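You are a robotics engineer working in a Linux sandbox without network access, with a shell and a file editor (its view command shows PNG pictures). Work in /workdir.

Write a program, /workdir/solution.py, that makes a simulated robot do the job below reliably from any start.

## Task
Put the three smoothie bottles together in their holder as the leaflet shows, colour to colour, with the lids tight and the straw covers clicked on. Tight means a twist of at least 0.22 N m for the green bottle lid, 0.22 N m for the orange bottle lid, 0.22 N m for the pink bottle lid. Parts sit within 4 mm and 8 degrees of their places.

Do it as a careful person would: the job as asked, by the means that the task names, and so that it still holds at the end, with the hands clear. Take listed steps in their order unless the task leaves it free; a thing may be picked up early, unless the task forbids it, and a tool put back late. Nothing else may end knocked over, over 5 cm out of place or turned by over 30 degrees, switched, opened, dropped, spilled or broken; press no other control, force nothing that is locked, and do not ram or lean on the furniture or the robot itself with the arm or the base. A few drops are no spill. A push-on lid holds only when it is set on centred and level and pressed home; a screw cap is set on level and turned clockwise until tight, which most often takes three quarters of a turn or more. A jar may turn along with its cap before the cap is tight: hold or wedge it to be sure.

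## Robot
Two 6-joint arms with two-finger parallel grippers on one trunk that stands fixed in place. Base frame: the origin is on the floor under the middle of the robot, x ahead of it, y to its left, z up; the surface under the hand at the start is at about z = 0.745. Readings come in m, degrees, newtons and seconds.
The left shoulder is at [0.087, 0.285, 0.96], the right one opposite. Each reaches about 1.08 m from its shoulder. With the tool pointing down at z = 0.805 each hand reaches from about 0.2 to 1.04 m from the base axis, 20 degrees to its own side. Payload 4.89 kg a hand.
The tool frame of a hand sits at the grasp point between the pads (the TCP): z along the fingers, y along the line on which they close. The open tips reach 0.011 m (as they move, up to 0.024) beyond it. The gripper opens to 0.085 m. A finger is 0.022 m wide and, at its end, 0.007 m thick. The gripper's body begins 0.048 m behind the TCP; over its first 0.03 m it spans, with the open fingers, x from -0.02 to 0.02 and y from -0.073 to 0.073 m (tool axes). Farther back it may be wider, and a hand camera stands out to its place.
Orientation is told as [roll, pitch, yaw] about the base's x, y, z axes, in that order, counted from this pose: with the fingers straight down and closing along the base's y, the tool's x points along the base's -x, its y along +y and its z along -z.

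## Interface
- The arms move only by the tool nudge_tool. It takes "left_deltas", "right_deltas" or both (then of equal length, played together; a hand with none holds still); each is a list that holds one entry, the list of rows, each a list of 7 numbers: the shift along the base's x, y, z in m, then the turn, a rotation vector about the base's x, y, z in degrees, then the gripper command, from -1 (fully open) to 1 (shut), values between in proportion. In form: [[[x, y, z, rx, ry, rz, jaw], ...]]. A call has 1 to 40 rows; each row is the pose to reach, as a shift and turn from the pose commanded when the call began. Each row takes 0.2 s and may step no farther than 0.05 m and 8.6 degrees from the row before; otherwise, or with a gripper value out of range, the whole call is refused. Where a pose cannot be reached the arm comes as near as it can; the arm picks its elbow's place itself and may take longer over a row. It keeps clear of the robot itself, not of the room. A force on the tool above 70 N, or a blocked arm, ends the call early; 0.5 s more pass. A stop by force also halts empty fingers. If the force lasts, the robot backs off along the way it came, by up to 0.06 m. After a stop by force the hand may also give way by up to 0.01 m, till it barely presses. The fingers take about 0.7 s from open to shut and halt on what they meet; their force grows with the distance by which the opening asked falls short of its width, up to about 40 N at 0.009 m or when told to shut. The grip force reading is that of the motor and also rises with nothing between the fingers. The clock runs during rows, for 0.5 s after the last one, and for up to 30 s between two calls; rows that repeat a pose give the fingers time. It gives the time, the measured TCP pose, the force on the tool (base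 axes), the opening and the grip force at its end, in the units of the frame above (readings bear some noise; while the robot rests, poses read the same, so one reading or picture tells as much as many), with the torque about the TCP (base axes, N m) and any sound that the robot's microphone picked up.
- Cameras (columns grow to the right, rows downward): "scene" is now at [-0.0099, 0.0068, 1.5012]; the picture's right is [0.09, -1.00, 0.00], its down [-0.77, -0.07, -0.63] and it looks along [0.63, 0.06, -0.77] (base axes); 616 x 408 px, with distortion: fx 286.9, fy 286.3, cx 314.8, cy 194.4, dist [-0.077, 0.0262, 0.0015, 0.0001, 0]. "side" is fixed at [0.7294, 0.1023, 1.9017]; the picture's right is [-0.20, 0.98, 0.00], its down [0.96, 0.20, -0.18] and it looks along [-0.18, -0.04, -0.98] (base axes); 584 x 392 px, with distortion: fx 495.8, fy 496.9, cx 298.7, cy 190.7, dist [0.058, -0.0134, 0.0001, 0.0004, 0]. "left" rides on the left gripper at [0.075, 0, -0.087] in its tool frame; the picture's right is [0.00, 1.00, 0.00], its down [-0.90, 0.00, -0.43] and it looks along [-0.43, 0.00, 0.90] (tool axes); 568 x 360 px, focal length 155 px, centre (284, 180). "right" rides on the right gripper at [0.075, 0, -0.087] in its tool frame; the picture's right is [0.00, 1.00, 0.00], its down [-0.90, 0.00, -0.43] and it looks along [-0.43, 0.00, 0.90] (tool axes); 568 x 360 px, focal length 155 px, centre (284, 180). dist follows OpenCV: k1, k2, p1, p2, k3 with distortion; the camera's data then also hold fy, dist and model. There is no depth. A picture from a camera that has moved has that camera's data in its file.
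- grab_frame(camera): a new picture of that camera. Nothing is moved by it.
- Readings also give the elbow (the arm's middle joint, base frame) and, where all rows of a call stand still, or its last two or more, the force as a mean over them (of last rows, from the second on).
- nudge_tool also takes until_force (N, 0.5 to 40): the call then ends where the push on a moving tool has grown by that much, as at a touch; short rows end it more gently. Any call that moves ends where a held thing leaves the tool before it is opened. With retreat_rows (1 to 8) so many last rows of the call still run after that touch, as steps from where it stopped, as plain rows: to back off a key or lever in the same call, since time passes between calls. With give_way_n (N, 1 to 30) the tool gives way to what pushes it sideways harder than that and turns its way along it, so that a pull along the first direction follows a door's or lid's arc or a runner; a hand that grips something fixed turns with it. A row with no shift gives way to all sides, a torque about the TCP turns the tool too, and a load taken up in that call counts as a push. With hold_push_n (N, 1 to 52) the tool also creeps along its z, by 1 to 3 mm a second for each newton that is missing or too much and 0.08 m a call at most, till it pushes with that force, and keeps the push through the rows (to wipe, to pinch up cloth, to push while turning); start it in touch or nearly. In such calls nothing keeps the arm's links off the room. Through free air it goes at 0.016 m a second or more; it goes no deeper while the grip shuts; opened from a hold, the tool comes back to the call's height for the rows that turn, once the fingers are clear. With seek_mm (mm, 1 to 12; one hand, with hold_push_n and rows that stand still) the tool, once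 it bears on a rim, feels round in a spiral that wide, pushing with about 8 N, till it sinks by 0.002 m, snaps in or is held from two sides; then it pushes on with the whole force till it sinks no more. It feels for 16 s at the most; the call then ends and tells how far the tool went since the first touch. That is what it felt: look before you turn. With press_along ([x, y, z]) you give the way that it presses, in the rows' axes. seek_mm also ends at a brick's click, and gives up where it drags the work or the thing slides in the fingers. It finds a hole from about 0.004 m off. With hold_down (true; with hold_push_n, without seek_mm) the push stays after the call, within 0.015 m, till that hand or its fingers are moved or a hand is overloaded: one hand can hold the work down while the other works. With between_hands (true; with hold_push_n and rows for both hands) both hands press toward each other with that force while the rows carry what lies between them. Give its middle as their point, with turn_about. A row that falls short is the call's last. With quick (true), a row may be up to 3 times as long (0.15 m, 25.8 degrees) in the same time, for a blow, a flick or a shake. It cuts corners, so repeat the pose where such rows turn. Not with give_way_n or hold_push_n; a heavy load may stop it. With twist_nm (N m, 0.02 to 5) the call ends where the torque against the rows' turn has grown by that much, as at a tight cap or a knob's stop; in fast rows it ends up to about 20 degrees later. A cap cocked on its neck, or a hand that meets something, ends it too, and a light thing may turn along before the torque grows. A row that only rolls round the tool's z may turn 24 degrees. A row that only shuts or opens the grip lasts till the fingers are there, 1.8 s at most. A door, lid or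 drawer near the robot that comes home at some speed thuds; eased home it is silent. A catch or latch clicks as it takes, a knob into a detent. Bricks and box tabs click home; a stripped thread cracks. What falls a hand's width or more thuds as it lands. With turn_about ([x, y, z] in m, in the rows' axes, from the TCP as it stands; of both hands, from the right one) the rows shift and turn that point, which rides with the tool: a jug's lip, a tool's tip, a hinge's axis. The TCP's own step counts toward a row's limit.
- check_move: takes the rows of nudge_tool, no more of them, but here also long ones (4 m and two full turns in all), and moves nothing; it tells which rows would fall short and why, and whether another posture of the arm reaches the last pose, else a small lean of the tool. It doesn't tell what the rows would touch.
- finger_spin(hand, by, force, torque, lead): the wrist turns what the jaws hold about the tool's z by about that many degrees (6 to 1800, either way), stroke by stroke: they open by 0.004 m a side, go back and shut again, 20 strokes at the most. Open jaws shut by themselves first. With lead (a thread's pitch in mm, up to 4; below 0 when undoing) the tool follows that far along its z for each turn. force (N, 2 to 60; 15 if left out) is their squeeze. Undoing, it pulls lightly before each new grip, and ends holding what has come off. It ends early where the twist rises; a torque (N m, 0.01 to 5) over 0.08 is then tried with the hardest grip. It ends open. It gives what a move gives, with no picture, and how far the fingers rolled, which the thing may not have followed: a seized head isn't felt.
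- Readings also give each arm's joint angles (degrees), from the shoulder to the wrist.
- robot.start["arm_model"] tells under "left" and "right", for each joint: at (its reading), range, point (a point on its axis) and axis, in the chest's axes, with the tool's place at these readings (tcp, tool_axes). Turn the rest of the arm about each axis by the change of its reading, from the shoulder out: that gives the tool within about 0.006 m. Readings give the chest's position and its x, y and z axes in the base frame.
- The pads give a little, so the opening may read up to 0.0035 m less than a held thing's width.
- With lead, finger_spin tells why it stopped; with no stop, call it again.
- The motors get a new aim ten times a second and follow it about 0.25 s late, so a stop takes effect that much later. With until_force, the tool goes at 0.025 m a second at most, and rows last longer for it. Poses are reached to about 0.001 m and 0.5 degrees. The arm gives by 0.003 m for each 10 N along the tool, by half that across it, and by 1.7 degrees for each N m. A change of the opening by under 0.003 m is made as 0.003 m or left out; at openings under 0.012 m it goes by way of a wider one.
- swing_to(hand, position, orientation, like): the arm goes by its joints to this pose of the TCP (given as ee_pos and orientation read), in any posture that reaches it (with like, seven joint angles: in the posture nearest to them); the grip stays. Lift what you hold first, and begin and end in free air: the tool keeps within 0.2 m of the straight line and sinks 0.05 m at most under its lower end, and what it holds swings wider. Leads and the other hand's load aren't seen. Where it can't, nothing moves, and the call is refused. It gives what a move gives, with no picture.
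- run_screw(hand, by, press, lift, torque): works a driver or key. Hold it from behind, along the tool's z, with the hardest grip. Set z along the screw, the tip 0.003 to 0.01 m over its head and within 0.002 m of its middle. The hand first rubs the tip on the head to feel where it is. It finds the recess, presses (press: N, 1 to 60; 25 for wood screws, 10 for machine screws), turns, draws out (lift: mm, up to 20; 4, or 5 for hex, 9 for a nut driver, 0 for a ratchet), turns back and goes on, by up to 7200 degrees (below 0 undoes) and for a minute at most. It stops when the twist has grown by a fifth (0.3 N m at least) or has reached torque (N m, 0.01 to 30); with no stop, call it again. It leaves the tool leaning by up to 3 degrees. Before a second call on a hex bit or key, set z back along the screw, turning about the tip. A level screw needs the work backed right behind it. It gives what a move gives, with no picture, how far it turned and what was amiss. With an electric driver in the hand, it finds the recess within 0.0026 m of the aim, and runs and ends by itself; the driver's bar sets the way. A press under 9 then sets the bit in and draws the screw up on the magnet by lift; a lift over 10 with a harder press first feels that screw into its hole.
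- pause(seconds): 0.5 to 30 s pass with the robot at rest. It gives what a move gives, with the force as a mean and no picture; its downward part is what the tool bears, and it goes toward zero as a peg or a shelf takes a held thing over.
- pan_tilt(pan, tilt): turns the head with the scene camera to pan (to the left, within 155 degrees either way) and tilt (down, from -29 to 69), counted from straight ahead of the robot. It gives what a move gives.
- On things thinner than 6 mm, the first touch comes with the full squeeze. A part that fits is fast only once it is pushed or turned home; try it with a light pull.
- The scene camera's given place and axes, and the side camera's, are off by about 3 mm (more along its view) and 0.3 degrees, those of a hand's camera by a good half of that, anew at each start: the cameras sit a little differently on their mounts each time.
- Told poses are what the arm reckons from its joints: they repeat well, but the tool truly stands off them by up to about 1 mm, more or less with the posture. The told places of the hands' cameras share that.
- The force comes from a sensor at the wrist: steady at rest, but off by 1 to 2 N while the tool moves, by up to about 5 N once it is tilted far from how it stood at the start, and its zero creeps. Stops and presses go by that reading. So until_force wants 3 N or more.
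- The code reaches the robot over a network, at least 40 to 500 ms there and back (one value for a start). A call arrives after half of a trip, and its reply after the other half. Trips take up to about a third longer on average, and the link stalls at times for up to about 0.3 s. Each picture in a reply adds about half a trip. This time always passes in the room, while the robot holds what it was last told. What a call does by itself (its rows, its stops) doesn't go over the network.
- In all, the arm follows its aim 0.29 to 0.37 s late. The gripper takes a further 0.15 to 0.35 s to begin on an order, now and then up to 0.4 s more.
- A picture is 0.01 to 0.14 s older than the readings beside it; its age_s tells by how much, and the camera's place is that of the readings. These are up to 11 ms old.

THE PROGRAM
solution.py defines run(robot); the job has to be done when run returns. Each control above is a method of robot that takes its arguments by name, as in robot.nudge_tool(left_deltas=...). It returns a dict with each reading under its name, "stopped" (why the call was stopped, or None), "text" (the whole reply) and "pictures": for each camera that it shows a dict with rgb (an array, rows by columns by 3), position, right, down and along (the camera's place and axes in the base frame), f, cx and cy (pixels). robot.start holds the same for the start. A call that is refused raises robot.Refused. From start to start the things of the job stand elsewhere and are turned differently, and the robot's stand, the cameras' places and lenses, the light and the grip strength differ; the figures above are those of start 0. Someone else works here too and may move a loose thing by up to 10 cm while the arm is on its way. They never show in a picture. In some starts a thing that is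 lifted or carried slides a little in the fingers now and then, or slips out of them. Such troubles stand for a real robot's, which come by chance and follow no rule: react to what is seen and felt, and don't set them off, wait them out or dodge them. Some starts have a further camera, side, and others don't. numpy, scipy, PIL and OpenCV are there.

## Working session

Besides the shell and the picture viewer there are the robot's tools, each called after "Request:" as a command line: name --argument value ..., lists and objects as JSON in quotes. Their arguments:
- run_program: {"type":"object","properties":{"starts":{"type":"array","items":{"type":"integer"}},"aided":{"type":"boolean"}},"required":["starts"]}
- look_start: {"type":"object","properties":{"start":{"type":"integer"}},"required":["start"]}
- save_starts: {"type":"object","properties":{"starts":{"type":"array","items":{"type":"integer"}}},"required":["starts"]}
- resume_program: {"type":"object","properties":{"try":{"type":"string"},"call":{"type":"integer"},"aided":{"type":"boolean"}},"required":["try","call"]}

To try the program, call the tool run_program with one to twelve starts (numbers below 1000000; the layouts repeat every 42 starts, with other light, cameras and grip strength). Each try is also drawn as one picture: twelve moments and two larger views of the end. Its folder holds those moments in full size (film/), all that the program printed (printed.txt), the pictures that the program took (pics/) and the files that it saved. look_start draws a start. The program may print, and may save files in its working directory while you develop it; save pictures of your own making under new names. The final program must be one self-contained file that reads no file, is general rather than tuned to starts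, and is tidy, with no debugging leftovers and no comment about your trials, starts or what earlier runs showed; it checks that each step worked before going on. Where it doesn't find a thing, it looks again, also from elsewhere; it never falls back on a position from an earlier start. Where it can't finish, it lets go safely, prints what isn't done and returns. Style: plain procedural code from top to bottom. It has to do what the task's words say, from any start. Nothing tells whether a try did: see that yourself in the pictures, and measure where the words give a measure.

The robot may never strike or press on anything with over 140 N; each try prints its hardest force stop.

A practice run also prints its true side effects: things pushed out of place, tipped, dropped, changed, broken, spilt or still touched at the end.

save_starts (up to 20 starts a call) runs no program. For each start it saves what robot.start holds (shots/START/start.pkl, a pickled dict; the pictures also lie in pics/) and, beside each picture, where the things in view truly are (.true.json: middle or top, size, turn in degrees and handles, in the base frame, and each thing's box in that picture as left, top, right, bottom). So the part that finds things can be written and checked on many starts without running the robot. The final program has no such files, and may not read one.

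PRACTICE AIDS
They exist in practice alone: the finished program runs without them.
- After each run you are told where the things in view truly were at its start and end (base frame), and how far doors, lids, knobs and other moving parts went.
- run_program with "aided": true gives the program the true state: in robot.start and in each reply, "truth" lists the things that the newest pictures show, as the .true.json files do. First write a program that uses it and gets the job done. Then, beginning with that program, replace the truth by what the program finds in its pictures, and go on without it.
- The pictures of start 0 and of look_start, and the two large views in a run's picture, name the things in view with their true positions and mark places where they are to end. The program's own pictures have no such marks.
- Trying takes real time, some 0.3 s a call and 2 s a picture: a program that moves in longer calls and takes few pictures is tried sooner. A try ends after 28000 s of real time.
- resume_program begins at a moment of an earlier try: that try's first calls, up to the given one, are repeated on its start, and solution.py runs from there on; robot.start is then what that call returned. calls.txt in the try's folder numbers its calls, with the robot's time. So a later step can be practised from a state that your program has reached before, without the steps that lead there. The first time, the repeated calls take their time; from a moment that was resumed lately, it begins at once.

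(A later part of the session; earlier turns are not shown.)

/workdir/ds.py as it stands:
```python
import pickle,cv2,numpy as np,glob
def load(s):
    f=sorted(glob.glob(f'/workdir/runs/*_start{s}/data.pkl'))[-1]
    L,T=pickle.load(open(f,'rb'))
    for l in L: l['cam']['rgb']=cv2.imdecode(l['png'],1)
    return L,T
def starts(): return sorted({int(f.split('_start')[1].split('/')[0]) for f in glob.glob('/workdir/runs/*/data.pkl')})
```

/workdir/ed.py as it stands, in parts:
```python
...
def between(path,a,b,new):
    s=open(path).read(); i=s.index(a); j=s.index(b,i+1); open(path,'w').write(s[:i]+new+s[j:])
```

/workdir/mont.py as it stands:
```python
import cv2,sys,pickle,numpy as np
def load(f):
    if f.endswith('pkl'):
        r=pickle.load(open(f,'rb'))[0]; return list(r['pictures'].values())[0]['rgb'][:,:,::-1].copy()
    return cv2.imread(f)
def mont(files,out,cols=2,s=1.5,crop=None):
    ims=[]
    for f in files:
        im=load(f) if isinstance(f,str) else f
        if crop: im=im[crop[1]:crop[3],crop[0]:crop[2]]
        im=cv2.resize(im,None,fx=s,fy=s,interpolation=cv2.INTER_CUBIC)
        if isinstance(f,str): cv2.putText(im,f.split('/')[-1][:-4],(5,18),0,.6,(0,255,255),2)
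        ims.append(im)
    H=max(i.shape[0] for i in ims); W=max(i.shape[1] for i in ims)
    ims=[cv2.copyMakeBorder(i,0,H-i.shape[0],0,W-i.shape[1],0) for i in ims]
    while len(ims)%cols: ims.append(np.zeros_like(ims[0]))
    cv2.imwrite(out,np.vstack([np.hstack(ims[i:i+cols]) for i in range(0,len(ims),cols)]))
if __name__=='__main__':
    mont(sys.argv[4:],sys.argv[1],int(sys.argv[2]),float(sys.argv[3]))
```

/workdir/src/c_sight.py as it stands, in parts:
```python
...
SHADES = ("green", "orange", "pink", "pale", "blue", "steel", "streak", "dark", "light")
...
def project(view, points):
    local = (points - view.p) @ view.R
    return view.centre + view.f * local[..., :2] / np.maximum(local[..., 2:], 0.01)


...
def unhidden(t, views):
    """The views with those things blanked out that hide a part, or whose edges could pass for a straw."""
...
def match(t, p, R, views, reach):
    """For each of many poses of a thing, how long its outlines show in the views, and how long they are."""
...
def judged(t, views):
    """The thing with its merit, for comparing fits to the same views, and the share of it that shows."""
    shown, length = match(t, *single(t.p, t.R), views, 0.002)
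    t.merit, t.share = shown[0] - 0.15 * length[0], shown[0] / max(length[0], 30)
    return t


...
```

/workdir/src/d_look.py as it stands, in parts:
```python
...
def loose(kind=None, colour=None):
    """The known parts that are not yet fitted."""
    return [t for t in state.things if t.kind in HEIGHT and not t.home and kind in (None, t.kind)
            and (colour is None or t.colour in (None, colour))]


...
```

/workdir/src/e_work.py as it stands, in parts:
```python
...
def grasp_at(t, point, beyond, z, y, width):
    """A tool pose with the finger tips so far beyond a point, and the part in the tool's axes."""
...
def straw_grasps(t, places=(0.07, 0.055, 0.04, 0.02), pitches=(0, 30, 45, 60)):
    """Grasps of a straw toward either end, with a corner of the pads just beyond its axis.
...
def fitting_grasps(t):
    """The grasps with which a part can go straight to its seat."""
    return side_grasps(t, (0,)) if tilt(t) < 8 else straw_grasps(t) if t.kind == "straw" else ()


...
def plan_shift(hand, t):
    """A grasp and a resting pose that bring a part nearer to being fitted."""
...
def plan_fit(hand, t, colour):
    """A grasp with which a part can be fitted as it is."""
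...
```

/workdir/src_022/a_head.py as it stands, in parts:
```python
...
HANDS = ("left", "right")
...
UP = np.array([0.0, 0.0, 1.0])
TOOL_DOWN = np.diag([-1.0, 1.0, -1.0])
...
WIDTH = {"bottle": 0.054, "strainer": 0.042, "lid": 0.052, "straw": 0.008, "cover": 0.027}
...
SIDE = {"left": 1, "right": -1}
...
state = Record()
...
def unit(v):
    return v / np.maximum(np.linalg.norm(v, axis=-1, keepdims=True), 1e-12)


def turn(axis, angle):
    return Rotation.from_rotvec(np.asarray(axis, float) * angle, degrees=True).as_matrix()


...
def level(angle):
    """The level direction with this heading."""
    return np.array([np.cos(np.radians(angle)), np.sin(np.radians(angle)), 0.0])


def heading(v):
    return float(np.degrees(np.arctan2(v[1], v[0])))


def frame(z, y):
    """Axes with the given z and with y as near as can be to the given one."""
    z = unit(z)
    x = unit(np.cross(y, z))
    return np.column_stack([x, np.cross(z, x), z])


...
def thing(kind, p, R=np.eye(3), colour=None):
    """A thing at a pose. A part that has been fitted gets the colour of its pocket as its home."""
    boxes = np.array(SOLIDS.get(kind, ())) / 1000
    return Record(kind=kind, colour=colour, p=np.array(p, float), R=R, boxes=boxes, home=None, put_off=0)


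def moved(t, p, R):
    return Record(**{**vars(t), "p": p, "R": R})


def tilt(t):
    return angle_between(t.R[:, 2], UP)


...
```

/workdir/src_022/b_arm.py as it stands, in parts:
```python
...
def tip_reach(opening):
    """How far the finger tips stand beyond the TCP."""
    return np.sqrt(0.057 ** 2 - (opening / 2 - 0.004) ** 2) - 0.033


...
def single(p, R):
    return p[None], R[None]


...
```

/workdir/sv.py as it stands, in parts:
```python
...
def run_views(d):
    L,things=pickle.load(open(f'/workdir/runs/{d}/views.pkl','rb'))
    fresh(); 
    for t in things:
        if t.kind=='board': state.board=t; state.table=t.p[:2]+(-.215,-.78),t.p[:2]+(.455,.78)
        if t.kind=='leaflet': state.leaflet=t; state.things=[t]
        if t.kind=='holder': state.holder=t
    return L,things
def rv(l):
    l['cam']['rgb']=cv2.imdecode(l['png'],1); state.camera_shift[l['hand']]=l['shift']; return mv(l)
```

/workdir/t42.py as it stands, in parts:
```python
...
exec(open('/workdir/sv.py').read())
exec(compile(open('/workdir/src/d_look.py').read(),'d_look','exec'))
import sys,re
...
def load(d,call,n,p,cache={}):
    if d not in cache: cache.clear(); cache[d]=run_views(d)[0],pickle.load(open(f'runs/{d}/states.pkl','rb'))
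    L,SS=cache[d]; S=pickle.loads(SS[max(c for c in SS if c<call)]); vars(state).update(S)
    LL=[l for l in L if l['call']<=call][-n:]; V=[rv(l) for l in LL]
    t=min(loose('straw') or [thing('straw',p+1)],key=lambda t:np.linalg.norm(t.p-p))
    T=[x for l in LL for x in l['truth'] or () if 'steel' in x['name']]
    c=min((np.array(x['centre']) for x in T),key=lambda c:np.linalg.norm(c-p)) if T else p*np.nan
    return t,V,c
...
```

```bash
cd /workdir && cat > t47.py <<'E'
# for each straw study/find/grip in runs: believed vs nearest true straw
import sys,re,pickle,numpy as np,types
for d in sys.argv[1:]:
    L,_=pickle.load(open(f'runs/{d}/views.pkl','rb')); print('==',d)
    for line in open(f'runs/{d}/log.txt'):
        m=re.match(r' *(\d+) +[\d.]+ (studied|found) straw None (?:(\w+) (\d) )?\[(.*?)\] (\d+) ([-\d.]+)',line)
        if m:
            call=int(m[1]); p=np.array(m[5].split(),float)
            T=[t for l in L if call-20<=l['call']<=call and l['truth'] for t in l['truth'] if 'steel' in t['name']]
            t=min(T,key=lambda t:np.linalg.norm(np.array(t['centre'])-p))
            if int(m[6])>1 or t['tilt']>3 or np.linalg.norm(p-t['centre'])>.01: print(call,m[2],m[3] or '',m[4] or '',p.round(3),'tilt',m[6],'sh',m[7],'| true tilt',t['tilt'],'err',((p-t['centre'])*1000).round().tolist())
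        elif 'did not get' in line or 'no room' in line or 'RELEASE straw' in line or 'LOST straw' in line: print('    ',line.strip()[:70])
E
python t47.py 024_start125 024_start128 024_start133 | cut -c1-130
```

```text
== 024_start125
     428  793.4 RELEASE straw [0.669 0.1   0.906] 0
     430  795.9 LOST straw [0.669 0.101 0.906]
456 found   [0.679 0.005 0.761] tilt 90 sh 0.56 | true tilt 90 err [-2.0, 1.0, 0.0]
488 studied left 3 [0.681 0.004 0.761] tilt 90 sh 0.62 | true tilt 90 err [-0.0, -0.0, 0.0]
495 studied right 3 [0.682 0.006 0.761] tilt 90 sh 0.57 | true tilt 90 err [1.0, 2.0, 0.0]
     501  932.9 SETBACK advance straw orange the fingers did not get the st
535 studied left 3 [0.681 0.005 0.761] tilt 90 sh 0.67 | true tilt 90 err [-0.0, 1.0, 0.0]
542 studied right 3 [0.682 0.004 0.761] tilt 90 sh 0.63 | true tilt 90 err [0.0, 0.0, 0.0]
     549 1032.4 SETBACK advance straw pink the fingers did not get the stra
577 found   [ 0.675 -0.003  0.805] tilt 58 sh 0.38 | true tilt 90 err [-6.0, -7.0, 44.0]
586 studied left 4 [0.679 0.003 0.804] tilt 59 sh 0.3 | true tilt 90 err [-2.0, -1.0, 43.0]
     592 1118.5 SETBACK advance straw pink the fingers did not get the stra
601 studied left 4 [0.68  0.013 0.8  ] tilt 62 sh 0.41 | true tilt 90 err [-1.0, 9.0, 39.0]
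     607 1143.1 SETBACK advance straw pink the fingers did not get the stra
633 found   [0.681 0.004 0.761] tilt 90 sh 0.55 | true tilt 90 err [0.0, 0.0, 0.0]
640 studied left 3 [0.681 0.003 0.761] tilt 90 sh 0.67 | true tilt 90 err [-0.0, -1.0, 0.0]
647 studied right 3 [0.682 0.004 0.761] tilt 90 sh 0.65 | true tilt 90 err [1.0, 0.0, 0.0]
     653 1243.2 SETBACK advance straw pink the fingers did not get the stra
661 studied left 3 [0.681 0.004 0.761] tilt 90 sh 0.65 | true tilt 90 err [-0.0, 0.0, 0.0]
668 studied right 3 [0.682 0.004 0.761] tilt 90 sh 0.65 | true tilt 90 err [1.0, 0.0, 0.0]
     675 1296.5 SETBACK advance straw pink the fingers did not get the stra
703 found   [0.709 0.02  0.841] tilt 0 sh 0.25 | true tilt 90 err [28.0, 16.0, 80.0]
712 studied left 4 [0.704 0.02  0.841] tilt 3 sh 0.27 | true tilt 90 err [23.0, 16.0, 80.0]
     718 1379.4 SETBACK advance straw pink the fingers did not get the stra
727 studied left 4 [0.705 0.02  0.841] tilt 4 sh 0.27 | true tilt 90 err [24.0, 16.0, 80.0]
     733 1401.8 SETBACK advance straw pink the fingers did not get the stra
759 found   [ 0.674 -0.007  0.813] tilt 51 sh 0.33 | true tilt 90 err [-7.0, -11.0, 52.0]
768 studied left 4 [ 0.679 -0.013  0.801] tilt 54 sh 0.29 | true tilt 90 err [-2.0, -17.0, 40.0]
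     774 1485.2 SETBACK advance straw pink the fingers did not get the stra
784 studied right 4 [ 0.682 -0.027  0.804] tilt 52 sh 0.27 | true tilt 90 err [1.0, -31.0, 42.0]
     790 1517.0 SETBACK advance straw pink the fingers did not get the stra
856 found   [0.68  0.004 0.761] tilt 90 sh 0.55 | true tilt 90 err [-1.0, 0.0, 0.0]
== 024_start128
     472  929.8 RELEASE straw [0.638 0.024 0.901] 0
     474  932.6 LOST straw [0.638 0.024 0.901]
501 found   [ 0.676 -0.007  0.761] tilt 90 sh 0.58 | true tilt 90 err [1.0, 1.0, 0.0]
510 studied right 4 [ 0.674 -0.008  0.761] tilt 90 sh 0.62 | true tilt 90 err [-1.0, 0.0, 0.0]
519 studied left 4 [ 0.676 -0.007  0.761] tilt 90 sh 0.58 | true tilt 90 err [1.0, 1.0, 0.0]
     526 1051.6 SETBACK advance straw green the fingers did not get the str
     572 1140.0 RELEASE straw [ 0.563 -0.077  1.029] 0
     574 1142.9 LOST straw [ 0.563 -0.077  1.029]
608 studied right 4 [ 0.674 -0.008  0.761] tilt 90 sh 0.62 | true tilt 90 err [-1.0, 0.0, 0.0]
617 studied left 4 [ 0.677 -0.007  0.761] tilt 90 sh 0.57 | true tilt 90 err [2.0, 1.0, 0.0]
     624 1237.2 SETBACK advance straw pink the fingers did not get the stra
651 found   [ 0.658 -0.029  0.767] tilt 86 sh 0.52 | true tilt 90 err [-17.0, -21.0, 6.0]
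659 studied right 4 [ 0.675 -0.007  0.761] tilt 90 sh 0.62 | true tilt 90 err [-0.0, 1.0, 0.0]
     667 1327.7 LOST straw [ 0.687 -0.02   0.829]
694 found   [ 0.706 -0.081  0.841] tilt 0 sh 0.4 | true tilt 90 err [31.0, -73.0, 80.0]
702 studied right 4 [ 0.703 -0.077  0.841] tilt 4 sh 0.24 | true tilt 90 err [28.0, -69.0, 80.0]
     708 1410.2 SETBACK advance straw pink the fingers did not get the stra
717 studied right 4 [ 0.699 -0.076  0.84 ] tilt 10 sh 0.32 | true tilt 90 err [24.0, -68.0, 79.0]
     723 1435.5 SETBACK advance straw pink the fingers did not get the stra
749 found   [ 0.675 -0.008  0.761] tilt 90 sh 0.54 | true tilt 90 err [0.0, 0.0, 0.0]
757 studied right 4 [ 0.676 -0.006  0.761] tilt 90 sh 0.61 | true tilt 90 err [1.0, 3.0, 0.0]
     763 1517.5 SETBACK advance straw pink the fingers did not get the stra
772 studied right 4 [ 0.675 -0.007  0.761] tilt 90 sh 0.63 | true tilt 90 err [-0.0, 1.0, 0.0]
781 studied left 4 [ 0.675 -0.008  0.761] tilt 90 sh 0.57 | true tilt 90 err [0.0, 0.0, 0.0]
     788 1569.9 SETBACK advance straw pink the fingers did not get the stra
814 found   [0.692 0.005 0.805] tilt 58 sh 0.31 | true tilt 90 err [17.0, 13.0, 44.0]
822 studied right 4 [0.693 0.013 0.795] tilt 58 sh 0.28 | true tilt 90 err [18.0, 21.0, 34.0]
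     828 1648.5 SETBACK advance straw pink the fingers did not get the stra
837 studied right 4 [0.691 0.011 0.803] tilt 60 sh 0.3 | true tilt 90 err [16.0, 19.0, 42.0]
     843 1674.7 SETBACK advance straw pink the fingers did not get the stra
870 found   [ 0.628 -0.065  0.789] tilt 64 sh 0.39 | true tilt 90 err [-47.0, -57.0, 28.0]
== 024_start133
     457 1000.5 RELEASE straw [0.647 0.001 0.903] 0
     459 1003.9 LOST straw [0.647 0.001 0.903]
486 found   [0.707 0.019 0.841] tilt 0 sh 0.3 | true tilt 0 err [0.0, 54.0, 0.0]
494 studied left 4 [0.706 0.02  0.841] tilt 0 sh 0.23 | true tilt 0 err [-1.0, 55.0, 0.0]
494 found   [0.618 0.052 0.831] tilt 31 sh 0.62 | true tilt 0 err [49.0, -55.0, -19.0]
502 studied left 4 [0.615 0.056 0.842] tilt 30 sh 0.13 | true tilt 0 err [46.0, -51.0, -8.0]
502 found   [0.738 0.024 0.949] tilt 22 sh 0.58 | true tilt 0 err [31.0, 59.0, 108.0]
540 studied left 4 [0.735 0.017 0.965] tilt 16 sh 0.24 | true tilt 0 err [97.0, 103.0, 62.0]
     546 1219.6 SETBACK advance straw orange the fingers did not get the st
555 studied left 4 [0.737 0.014 0.975] tilt 17 sh 0.29 | true tilt 0 err [174.0, 76.0, 125.0]
     561 1252.2 SETBACK advance straw orange the fingers did not get the st
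587 found   [0.614 0.073 0.829] tilt 34 sh 0.3 | true tilt 0 err [45.0, -34.0, -21.0]
595 studied left 4 [0.61  0.065 0.846] tilt 29 sh 0.26 | true tilt 0 err [41.0, -42.0, -4.0]
     601 1343.9 SETBACK advance straw orange the fingers did not get the st
610 studied left 4 [0.607 0.058 0.855] tilt 26 sh 0.33 | true tilt 0 err [38.0, -49.0, 5.0]
     616 1374.0 SETBACK advance straw orange the fingers did not get the st
643 found   [0.616 0.074 0.838] tilt 18 sh 0.36 | true tilt 0 err [47.0, -33.0, -12.0]
651 studied left 4 [0.618 0.067 0.838] tilt 17 sh 0.27 | true tilt 0 err [49.0, -40.0, -11.0]
     657 1469.6 SETBACK advance straw orange the fingers did not get the st
666 studied left 4 [0.618 0.061 0.839] tilt 15 sh 0.28 | true tilt 0 err [49.0, -46.0, -11.0]
     672 1500.6 SETBACK advance straw orange the fingers did not get the st
768 found   [0.611 0.122 0.831] tilt 32 sh 0.29 | true tilt 0 err [42.0, 15.0, -19.0]
```

```bash
cd /workdir && cat > t48.py <<'E'
# planned grasp for the fallen straw at a call: t48.py run:call
import os; os.environ['OMP_NUM_THREADS']='1'
import sys,pickle,collections
for n in ('a_head','b_arm','c_sight','d_look','e_work'): exec(compile(open(f'/workdir/src/{n}.py').read(),n,'exec'))
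for a in sys.argv[1:]:
    d,call=a.split(':'); SS=pickle.load(open(f'runs/{d}/states.pkl','rb')); vars(state).update(pickle.loads(SS[min(c for c in SS if c>=int(call))]))
    t=[t for t in loose('straw') if tilt(t)>30][0]; print(a,'rel stand',(t.p-state.stand.p).round(3),round(heading(t.R[:,2])))
    for h in HANDS:
        state.aim={k:(np.array([.42,SIDE[k]*.52,1.1]),TOOL_DOWN) for k in HANDS}
        g=plan_fit(h,t,'pink'); how='fit'
        if not g: g=plan_shift(h,t); g=g and g[0]; how='shift'
        if g:
            tip=g.p+tip_reach(.008)*g.R[:,2]
            print(' ',h,how,'tip in straw axes',(t.R.T@(tip-t.p)*1000).round(1),'tip z',((tip[2]-.757)*1000).round(1),'z',g.R[:,2].round(2),'y',g.R[:,1].round(2),'load p',(g.load.p*1000).round(1),'axis',g.load.R[:,2].round(2),g.opening,round(g.worth,4))
E
python t48.py 024_start125:501 024_start125:549 024_start128:526 024_start128:763; awk '$1>=495 && $1<=501' runs/024_start125/log.txt | cut -c1-250; python t47.py 024_start135 024_start130| cut -c1-130 | head -50; python - <<'E'
from sv import *
from mont import mont
ims=[]
for d,calls in (('024_start125',(484,497)),('024_start128',(506,522)),('024_start133',(490,492))):
    L,things=run_views(d)
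    for c in calls:
        l=min(L,key=lambda l:abs(l['call']-c)); im=rv(l).rgb[:,:,::-1].copy(); cv2.putText(im,f"{d[-3:]} {l['call']} {l['tag'][-2]}",(5,15),0,.5,(255,255,255),1); ims.append(im)
mont(ims,'v/a.png',3,.85)
E
```

```text
024_start125:501 rel stand [-0.024 -0.011 -0.019] 91
  right fit tip in straw axes [ -8.5   3.8 -84.3] tip z 12.5 z [ 0.2   0.84 -0.5 ] y [ 0.97 -0.23 -0.  ] load p [ 35.    0.  101.7] axis [-0.5  -0.   -0.87] 0.024 -0.0012
 495  920.3 studied straw None right 3 [0.6818 0.0058 0.761 ] 90 0.57 dz 2.1
 497  925.7 before grasp straw [ 0.2 -2.6  0. ] 0.54 lean 60 0.024
 500  931.6 gripped straw 0.0 26.1 [-1.7, 1.4, 0.7]
 501  932.9 SETBACK advance straw orange the fingers did not get the straw | None
 501  932.9 > advance straw orange
== 024_start135
     495 1044.0 RELEASE straw [0.555 0.113 0.904] 0
     497 1047.0 LOST straw [0.555 0.113 0.904]
524 found   [0.507 0.015 0.819] tilt 34 sh 0.34 | true tilt 90 err [-5.0, -8.0, 58.0]
532 studied left 4 [ 0.507 -0.004  0.846] tilt 31 sh 0.09 | true tilt 90 err [-5.0, -27.0, 85.0]
532 found   [0.538 0.03  0.919] tilt 19 sh 0.51 | true tilt 0 err [-68.0, 10.0, 78.0]
540 studied left 4 [0.53  0.024 0.861] tilt 21 sh 0.24 | true tilt 0 err [-76.0, 3.0, 20.0]
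     546 1157.0 SETBACK advance straw green the fingers did not get the str
     563 1188.8 RELEASE straw [0.543 0.038 1.058] 0
     565 1192.1 LOST straw [0.543 0.038 1.058]
591 found   [0.511 0.044 0.839] tilt 28 sh 0.42 | true tilt 59 err [-3.0, 47.0, 36.0]
599 studied left 4 [0.509 0.037 0.852] tilt 29 sh 0.18 | true tilt 59 err [-5.0, 40.0, 49.0]
599 found   [0.602 0.01  0.839] tilt 17 sh 0.39 | true tilt 0 err [-4.0, 45.0, -2.0]
607 studied left 4 [0.6   0.005 0.836] tilt 24 sh 0.38 | true tilt 0 err [-6.0, 40.0, -5.0]
     613 1300.0 SETBACK advance straw orange the fingers did not get the st
652 studied left 4 [0.524 0.018 0.834] tilt 26 sh 0.39 | true tilt 59 err [10.0, 21.0, 31.0]
     658 1397.0 SETBACK advance straw green the fingers did not get the str
667 studied left 4 [0.6   0.003 0.834] tilt 27 sh 0.35 | true tilt 59 err [86.0, 6.0, 30.0]
     673 1426.0 SETBACK advance straw green the fingers did not get the str
699 found   [0.511 0.033 0.831] tilt 31 sh 0.29 | true tilt 59 err [-3.0, 36.0, 28.0]
699 found   [0.607 0.02  0.841] tilt 0 sh 0.28 | true tilt 59 err [93.0, 23.0, 38.0]
707 studied left 4 [0.514 0.03  0.831] tilt 31 sh 0.24 | true tilt 59 err [-0.0, 33.0, 28.0]
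     713 1513.4 SETBACK advance straw green the fingers did not get the str
722 studied left 4 [0.606 0.022 0.841] tilt 0 sh 0.21 | true tilt 59 err [92.0, 25.0, 38.0]
     728 1540.1 SETBACK advance straw orange the fingers did not get the st
737 studied left 4 [0.515 0.025 0.829] tilt 33 sh 0.26 | true tilt 59 err [1.0, 28.0, 26.0]
     743 1569.1 SETBACK advance straw orange the fingers did not get the st
752 studied left 4 [0.605 0.022 0.841] tilt 0 sh 0.21 | true tilt 59 err [91.0, 25.0, 38.0]
     758 1595.8 SETBACK advance straw orange the fingers did not get the st
785 found   [ 0.606 -0.038  0.841] tilt 0 sh 0.31 | true tilt 59 err [92.0, -35.0, 38.0]
785 found   [0.607 0.074 0.841] tilt 0 sh 0.22 | true tilt 59 err [93.0, 77.0, 38.0]
793 studied left 4 [0.605 0.073 0.841] tilt 0 sh 0.23 | true tilt 59 err [91.0, 76.0, 38.0]
     799 1685.6 SETBACK advance straw green the fingers did not get the str
809 studied right 4 [ 0.605 -0.035  0.841] tilt 4 sh 0.24 | true tilt 59 err [91.0, -32.0, 38.0]
     815 1718.4 SETBACK advance straw green the fingers did not get the str
825 studied left 4 [0.605 0.073 0.841] tilt 0 sh 0.23 | true tilt 59 err [91.0, 76.0, 38.0]
     831 1750.3 SETBACK advance straw orange the fingers did not get the st
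840 studied right 4 [ 0.604 -0.034  0.841] tilt 6 sh 0.25 | true tilt 59 err [90.0, -31.0, 38.0]
     846 1781.2 SETBACK advance straw orange the fingers did not get the st
873 found   [ 0.507 -0.003  0.829] tilt 33 sh 0.25 | true tilt 59 err [-7.0, 0.0, 26.0]
873 found   [0.511 0.035 0.884] tilt 6 sh 0.21 | true tilt 59 err [-3.0, 38.0, 81.0]
881 studied left 4 [ 0.511 -0.01   0.846] tilt 32 sh 0.2 | true tilt 59 err [-3.0, -8.0, 42.0]
     887 1876.2 SETBACK advance straw orange the fingers did not get the st
896 studied left 4 [0.511 0.034 0.862] tilt 7 sh 0.34 | true tilt 59 err [-3.0, 37.0, 59.0]
     902 1904.8 SETBACK advance straw green the fingers did not get the str
911 studied left 4 [0.514 0.032 0.855] tilt 6 sh 0.35 | true tilt 59 err [-1.0, 35.0, 52.0]
     917 1933.4 SETBACK advance straw orange the fingers did not get the st
984 found   [ 0.494 -0.009  0.823] tilt 53 sh 0.35 | true tilt 59 err [-20.0, -6.0, 20.0]
1009 studied left 4 [ 0.5   -0.007  0.815] tilt 56 sh 0.38 | true tilt 59 err [-14.0, -4.0, 12.0]
1048 studied left 4 [ 0.514 -0.014  0.851] tilt 29 sh 0.17 | true tilt 0 err [55.0, 46.0, 1.0]Traceback (most recent call last):
  File "/workdir/t48.py", line 7, in <module>
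    t=[t for t in loose('straw') if tilt(t)>30][0]; print(a,'rel stand',(t.p-state.stand.p).round(3),round(heading(t.R[:,2])))
      ~~~~~~~~~~~~~~~~~~~~~~~~~~~~~~~~~~~~~~~~~^^^
IndexError: list index out of range
```

View /workdir/v/a.png

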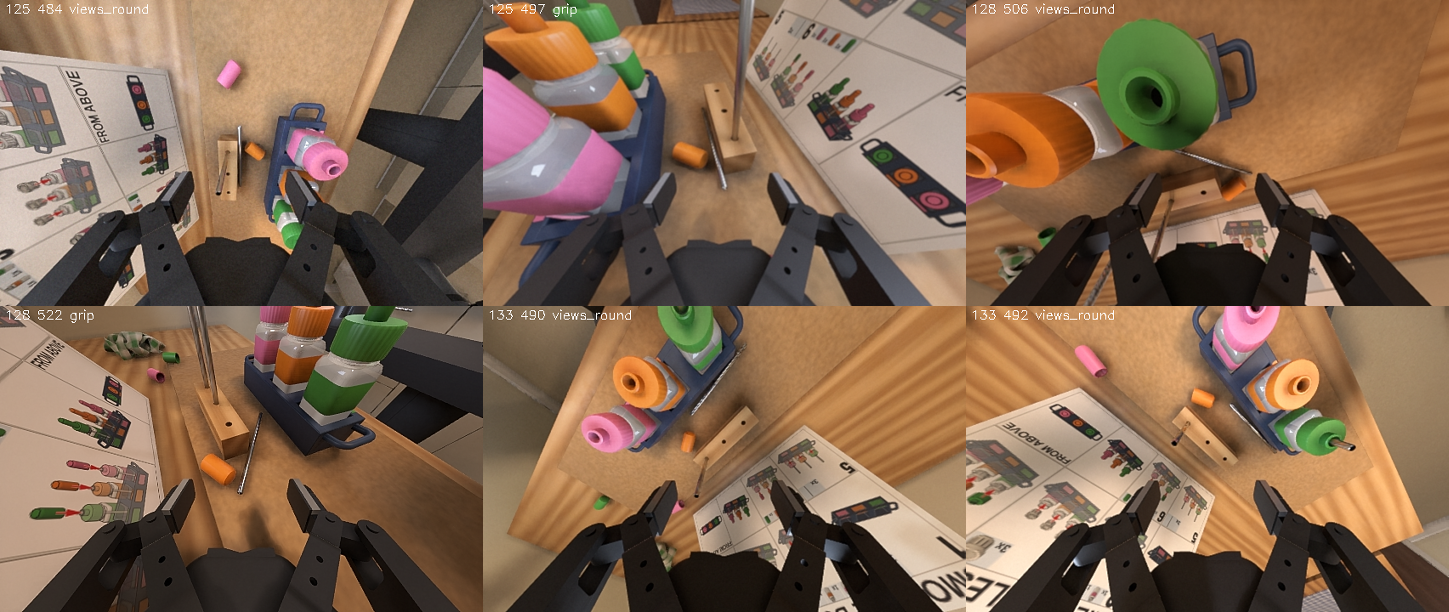

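```bash
cd /workdir && cat > t49.py <<'E'
# where dropped straws come to rest (aided runs), relative to the holder
import glob,re,pickle,numpy as np,types
rows=[]
for d in sorted(glob.glob('runs/02[134]_*')):
    try: L,_=pickle.load(open(d+'/views.pkl','rb'))
    except Exception: continue
    log=open(d+'/log.txt').read()
    for m in re.finditer(r'^ *(\d+) +[\d.]+ LOST straw \[(.*?)\]',log,re.M):
        call=int(m[1]); real='RELEASE' not in log[max(0,m.start()-420):m.start()]
        def odd(a,b):
            out={}; H=None
            for l in L:
                if a<=l['call']<=b and l['truth']:
                    for t in l['truth']:
                        if 'holder' in t['name']: H=np.array(t['centre'])
                        if 'steel' in t['name'] and (t['tilt']>6 or not .835<t['centre'][2]<.856): out[tuple(np.round(t['centre'],2))]=t
            return out,H
        now,H=odd(call+8,call+30)
        s=[( (np.array(t['centre'])-H*(1,1,0)).round(3).tolist(),t['tilt'],round(t['yaw'])) for t in now.values()] if H is not None else '?'
        print(d[5:],call,'REAL' if real else '',s)
E
python t49.py | cut -c1-170
```

```text
021_start83 556  []
021_start84 541  [([0.06, 0.159, 0.761], 90, 7)]
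021_start84 612  []
021_start85 739  [([0.111, 0.035, 0.799], 63, 130)]
021_start85 810  [([0.095, -0.006, 0.79], 69, 36)]
021_start86 858  [([0.097, 0.157, 0.761], 90, -13)]
021_start87 863  [([0.107, -0.031, 0.797], 64, -175)]
021_start87 907  [([0.074, -0.119, 0.761], 90, 22)]
021_start88 760  [([0.106, 0.067, 0.761], 90, 131)]
021_start88 804  [([0.057, 0.111, 0.761], 90, 171)]
021_start89 458  [([0.076, 0.158, 0.761], 90, -1)]
021_start89 530  []
021_start90 599  [([0.116, -0.081, 0.761], 90, -117)]
021_start91 793  [([0.074, 0.145, 0.761], 90, 36)]
021_start92 619  [([0.067, 0.141, 0.761], 90, 6)]
021_start92 690  [([0.147, -0.011, 0.806], 90, -96)]
021_start93 601  [([0.079, 0.156, 0.761], 90, -4)]
021_start93 645  [([0.164, 0.205, 0.761], 90, -49)]
023_start112 582  [([0.153, 0.16, 0.761], 90, 30), ([0.057, -0.025, 0.761], 90, 5)]
023_start113 740  []
023_start114 525  [([0.062, -0.012, 0.761], 90, 4)]
023_start115 560  [([0.087, 0.0, 0.761], 90, 160)]
023_start116 645 REAL [([0.083, 0.35, 0.761], 90, -72)]
023_start117 735  []
023_start118 491  [([0.091, -0.014, 0.761], 90, -13)]
023_start121 649  [([0.107, -0.002, 0.761], 90, 2)]
023_start122 548  [([0.164, -0.169, 0.761], 90, -30)]
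023_start123 671  [([0.067, -0.008, 0.761], 90, 3)]
024_start124 406  []
024_start124 451  []
024_start125 430  [([0.118, -0.017, 0.761], 90, 2)]
024_start127 527 REAL [([0.094, 0.158, 0.761], 90, 166)]
024_start127 573  [([0.429, 0.39, 0.749], 90, -83)]
024_start127 617  [([0.429, 0.39, 0.749], 90, -83), ([0.107, 0.067, 0.761], 90, 137)]
024_start127 658 REAL [([0.429, 0.39, 0.749], 90, -83), ([0.109, 0.066, 0.761], 90, 141)]
024_start128 474  [([0.11, 0.07, 0.761], 90, 142)]
024_start128 574  [([0.11, 0.07, 0.761], 90, 142)]
024_start128 667 REAL [([0.11, 0.07, 0.761], 90, 143)]
024_start130 435  [([0.239, -0.004, 0.749], 90, -164)]
024_start130 479  [([0.239, -0.004, 0.749], 90, -164), ([0.104, 0.067, 0.761], 90, 134)]
024_start130 524 REAL [([0.239, -0.004, 0.749], 90, -164), ([0.126, 0.132, 0.761], 90, -54)]
024_start131 387  []
024_start131 432  [([0.092, 0.05, 0.761], 90, -36)]
024_start132 435  []
024_start132 480  [([0.051, 0.157, 0.761], 90, 14)]
024_start133 459  [([0.05, 0.066, 0.761], 90, 2)]
024_start134 457  []
024_start135 497  [([0.05, -0.002, 0.761], 90, -6)]
024_start135 565  [([0.05, -0.002, 0.761], 90, -6), ([0.052, -0.028, 0.803], 59, 124)]
```

```bash
cd /workdir && python - <<'E'
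exec(open('/workdir/ed.py').read())
between(W,'def straw_grasps(','def fitting_grasps(','''def straw_grasps(t, places=(0.076, 0.065, 0.05, 0.03), pitches=(0, 30, 45, 60)):
    """Grasps of a straw toward either end, with a corner of the pads just beyond its axis at one of these places.

    One that leans may be taken from any side. One that lies may be taken askew, as the fingers will turn it.
    """
    turns = [(0, a / 2) if abs(t.R[2, 2]) < 0.1 else (a, 0) for a in (0, 30, -30, 60, -60)]
    for end, along, pitch, (swing, skew), side in product((1, -1), places, pitches, turns, (1, -1)):
        R = turn(UP, skew) @ (t.R * (1, end, end))
        axis, point = R[:, 2], t.p + end * along * t.R[:, 2]
        y = turn(axis, swing) @ level(heading(axis) + 90)
        z = turn(y, -pitch) @ -axis
        if z[2] < -0.45:
            across = unit(z - (z @ axis) * axis)
            tip = point + (0.001 + 0.006 * abs(axis[2])) * across - 0.011 * unit(across - (across @ z) * z)
            tip = tip if pitch else point - 0.018 * axis
            grasp = grasp_at(moved(t, point - along * axis, R), tip, 0, z, side * y, WIDTH["straw"])
            grasp.deeper = 0.006 if pitch else 0
            grasp.worth = 1e-4 * (min(pitch, 50) - abs(skew)) - 0.1 * abs(along - 0.05) - 0.002 * (along > 0.07)
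            yield grasp


''')
E
sed -n '/^def straw_grasps/,/^def fitting/p' src/e_work.py | tail -5; cat ed.py | head -12; cat t37.py | head -40
```

```text
            grasp.worth = 1e-4 * (min(pitch, 50) - abs(skew)) - 0.1 * abs(along - 0.05) - 0.002 * (along > 0.07)
            yield grasp


def fitting_grasps(t):
B,C,D,W,A='src/b_arm.py','src/c_sight.py','src/d_look.py','src/e_work.py','src/a_head.py'
def sub(path, old, new, count=1):
    s=open(path).read(); assert s.count(old)>=1,(path,old[:60]); open(path,'w').write(s.replace(old,new,count))
def between(path,a,b,new):
    s=open(path).read(); i=s.index(a); j=s.index(b,i+1); open(path,'w').write(s[:i]+new+s[j:])
from sv import *
import sys
from mont import mont
ims=[]
for d,sel in [('019_start81',lambda l:104<l['call']<131),('019_start81',lambda l:130<l['call']<155),('018_start81',lambda l:418<l['call']<434)]+[(f'014_start{s}',lambda l:'overview' in l['tag'] and 'survey' not in l['tag']) for s in (5,9,14,22,27)]:
    L,things=run_views(d)
    if d[:3]=='018': things=pickle.loads(pickle.load(open(f'runs/{d}/states.pkl','rb'))[418])['things']
    if d[:3]=='019': things=pickle.loads(pickle.load(open(f'runs/{d}/states.pkl','rb'))[104])['things']
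    state.things=things; state.stand=[t for t in things if t.kind=='stand'][0]; state.holder=[t for t in things if t.kind=='holder'][0]
    state.table=state.holder.p[:2]+(-.17,-.78),state.holder.p[:2]+(.62,.78)
    V=[l for l in L if sel(l)]; views=[rv(l) for l in V]
    T={tuple(x['centre']):x['tilt'] for l in V for x in l['truth'] if 'steel' in x['name']}
    t0=time.time(); F=list(straw_candidates(views)); print(d,len(V),T,'%.0fs'%(time.time()-t0))
    for f in sorted(F,key=lambda f:-f.merit)[:5]:
        c=min(T,key=lambda c:np.linalg.norm(c-f.p)); print('   ',f.p.round(3),round(tilt(f)),round(f.share,2),round(f.merit),'err',((f.p-c)@f.R*1000).round(0),T[c])
    for v in best_views(state.holder.p,views,3): ims.append(crop(v,[f for f in F if f.share>.3],state.holder.p+(.03,0,0),.25,480))
mont(ims,'v/a.png',3,1)
```

```bash
cd /workdir && cat > t50.py <<'E'
# layers round the true fallen straw: t50.py run c0 c1
from sv import *
import sys
from mont import mont
exec(compile(open('/workdir/src/d_look.py').read(),'d','exec'))
def note(*a): pass
ims=[]
for a in sys.argv[1:]:
    d,c0,c1=a.split(':'); c0,c1=int(c0),int(c1)
    L,things=run_views(d); SS=pickle.load(open(f'runs/{d}/states.pkl','rb')); vars(state).update(pickle.loads(SS[max(c for c in SS if c<=c0)]))
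    T=[t for l in L if l['call']>=c0 and l['truth'] for t in l['truth'] if 'steel' in t['name'] and t['tilt']>80][0]
    t=thing('straw',T['centre'],frame(level(T['yaw']+90),UP))
    for l in L:
        if c0<=l['call']<=c1:
            v=rv(l); b=next(unhidden(t,[v])); c=project(v,t.p); print(l['call'],v.p.round(2),round(judged(t,[v]).share,2),round(judged(t,[b]).share,2),match(t,*single(t.p,t.R),[b],.002)[1].round())
            k=SHADES.index('steel'); n=v.size[0]
            def cut(im): return cv2.resize(cv2.getRectSubPix(np.ascontiguousarray(im),(140,140),tuple(map(float,c))),(240,240))
            lay=lambda w,k:cv2.cvtColor(np.nan_to_num(w.shades[k*n:(k+1)*n]*255,nan=90).astype(np.uint8),cv2.COLOR_GRAY2BGR)
            ims.append(np.hstack([cut(v.rgb[:,:,::-1]),cut(lay(v,k)),cut(lay(b,k))]))
mont(ims,'v/a.png',2,1)
E
python t50.py 024_start133:487:494 024_start135:533:540
```

```text
488 [0.77 0.08 1.07] 0.13 0.15 [145.]
490 [0.65 0.08 1.07] 0.27 0.29 [234.]
492 [ 0.64 -0.04  1.07] 0.15 0.16 [151.]
494 [ 0.77 -0.04  1.07] 0.09 0.09 [108.]
534 [ 0.61 -0.01  1.15] 0.11 0.17 [125.]
536 [ 0.49 -0.01  1.15] 0.11 0.21 [134.]
538 [0.49 0.11 1.15] 0.27 0.38 [128.]
540 [0.61 0.11 1.15] 0.17 0.24 [119.]
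```

View /workdir/v/a.png

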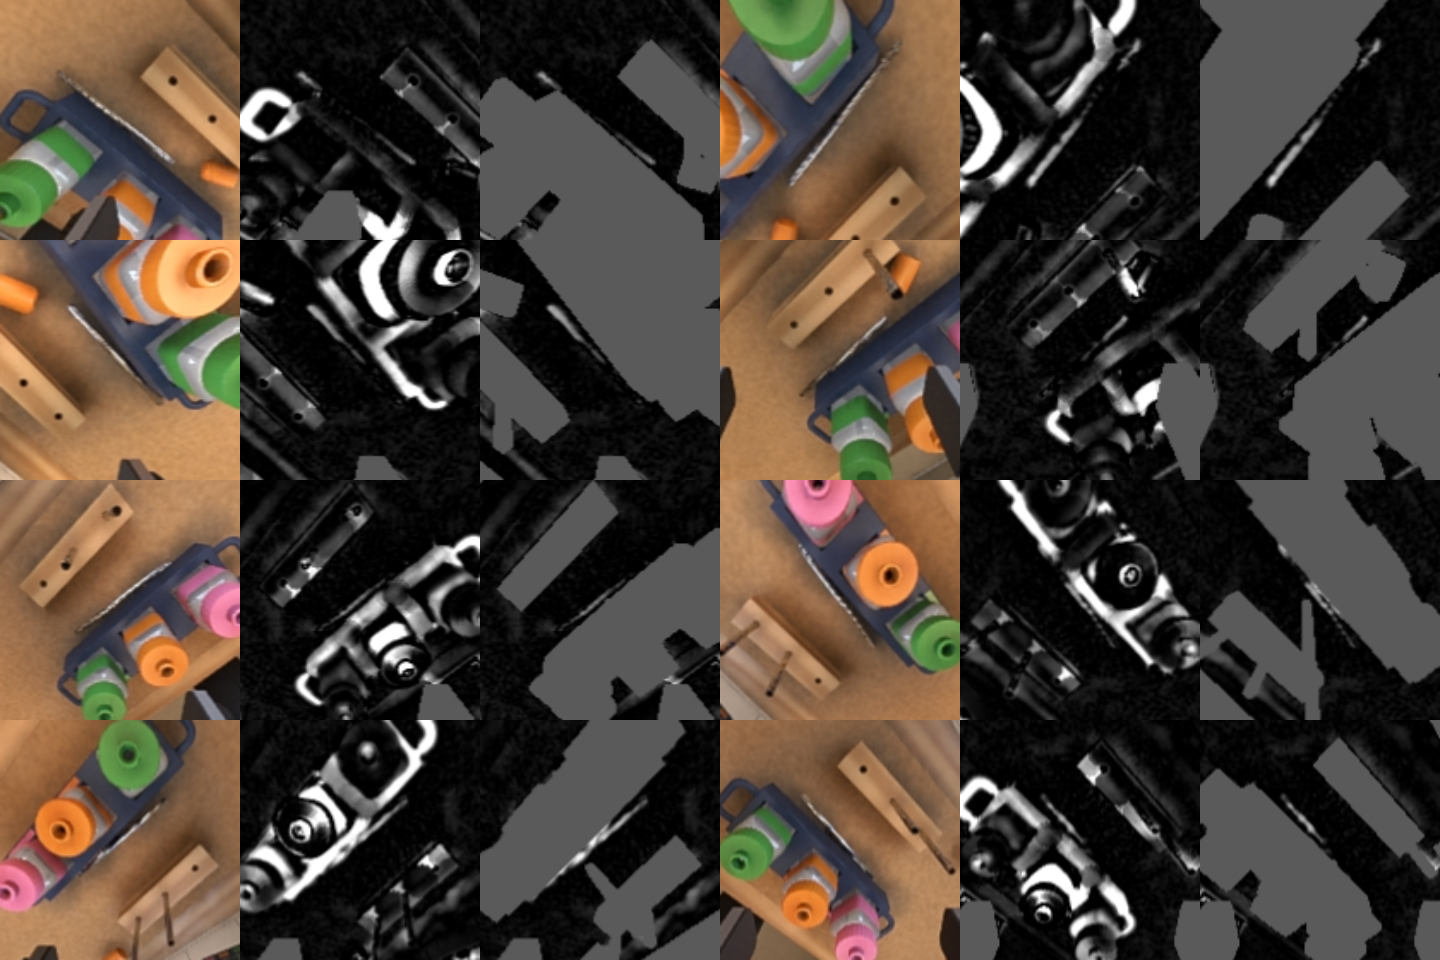

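```bash
cd /workdir && cat > t51.py <<'E'
import sys,re,pickle,glob,collections,numpy as np,types
S=collections.defaultdict(list)
for d in glob.glob('runs/02[134]_*')+glob.glob('runs/01[89]_*')+glob.glob('runs/020_*'):
    try: L,_=pickle.load(open(f'{d}/views.pkl','rb'))
    except Exception: continue
    for line in open(f'{d}/log.txt'):
        m=re.match(r' *(\d+) +[\d.]+ (studied|found) straw None (?:(\w+) (\d) )?\[(.*?)\] (\d+) ([-\d.]+)',line)
        if m:
            call=int(m[1]); p=np.array(m[5].split(),float); tl=int(m[6])
            T=[t for l in L if call-(8 if m[2]=='studied' else 26)<=l['call']<=call and l['truth'] for t in l['truth'] if 'steel' in t['name']]
            real=any(np.linalg.norm(np.array(t['centre'])-p)<.035 and abs(min(t['tilt'],180-t['tilt'])-min(tl,180-tl))<12 for t in T)
            S[m[2],'stand' if tl<5 and abs(p[2]-.841)<.004 else 'steep' if tl<=35 else 'lean' if tl<80 else 'flat',real].append(float(m[7]))
for k in sorted(S): print(k,len(S[k]),np.percentile(S[k],[0,10,25,50,75,90,100]).round(2))
E
python t51.py
```

```text
('found', 'flat', False) 3 [0.29 0.32 0.36 0.43 0.48 0.52 0.54]
('found', 'flat', True) 45 [0.4  0.49 0.52 0.57 0.62 0.68 0.76]
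('found', 'lean', False) 10 [0.26 0.3  0.34 0.4  0.4  0.45 0.47]
('found', 'lean', True) 4 [0.35 0.4  0.47 0.56 0.62 0.63 0.63]
('found', 'stand', False) 10 [0.22 0.25 0.26 0.29 0.31 0.36 0.4 ]
('found', 'stand', True) 5 [0.42 0.47 0.54 0.61 0.66 0.67 0.68]
('found', 'steep', False) 21 [0.21 0.25 0.29 0.36 0.49 0.58 0.67]
('studied', 'flat', False) 11 [0.1  0.11 0.26 0.26 0.26 0.27 0.27]
('studied', 'flat', True) 123 [0.01 0.46 0.52 0.57 0.63 0.68 0.87]
('studied', 'lean', False) 13 [0.12 0.26 0.28 0.3  0.38 0.39 0.41]
('studied', 'lean', True) 4 [0.38 0.46 0.59 0.72 0.78 0.8  0.81]
('studied', 'stand', False) 21 [0.21 0.21 0.23 0.27 0.29 0.29 0.55]
('studied', 'stand', True) 146 [0.32 0.52 0.57 0.64 0.68 0.7  0.74]
('studied', 'steep', False) 32 [0.05 0.1  0.15 0.24 0.28 0.35 0.39]
('studied', 'steep', True) 2 [0.41 0.41 0.41 0.42 0.42 0.42 0.42]
```

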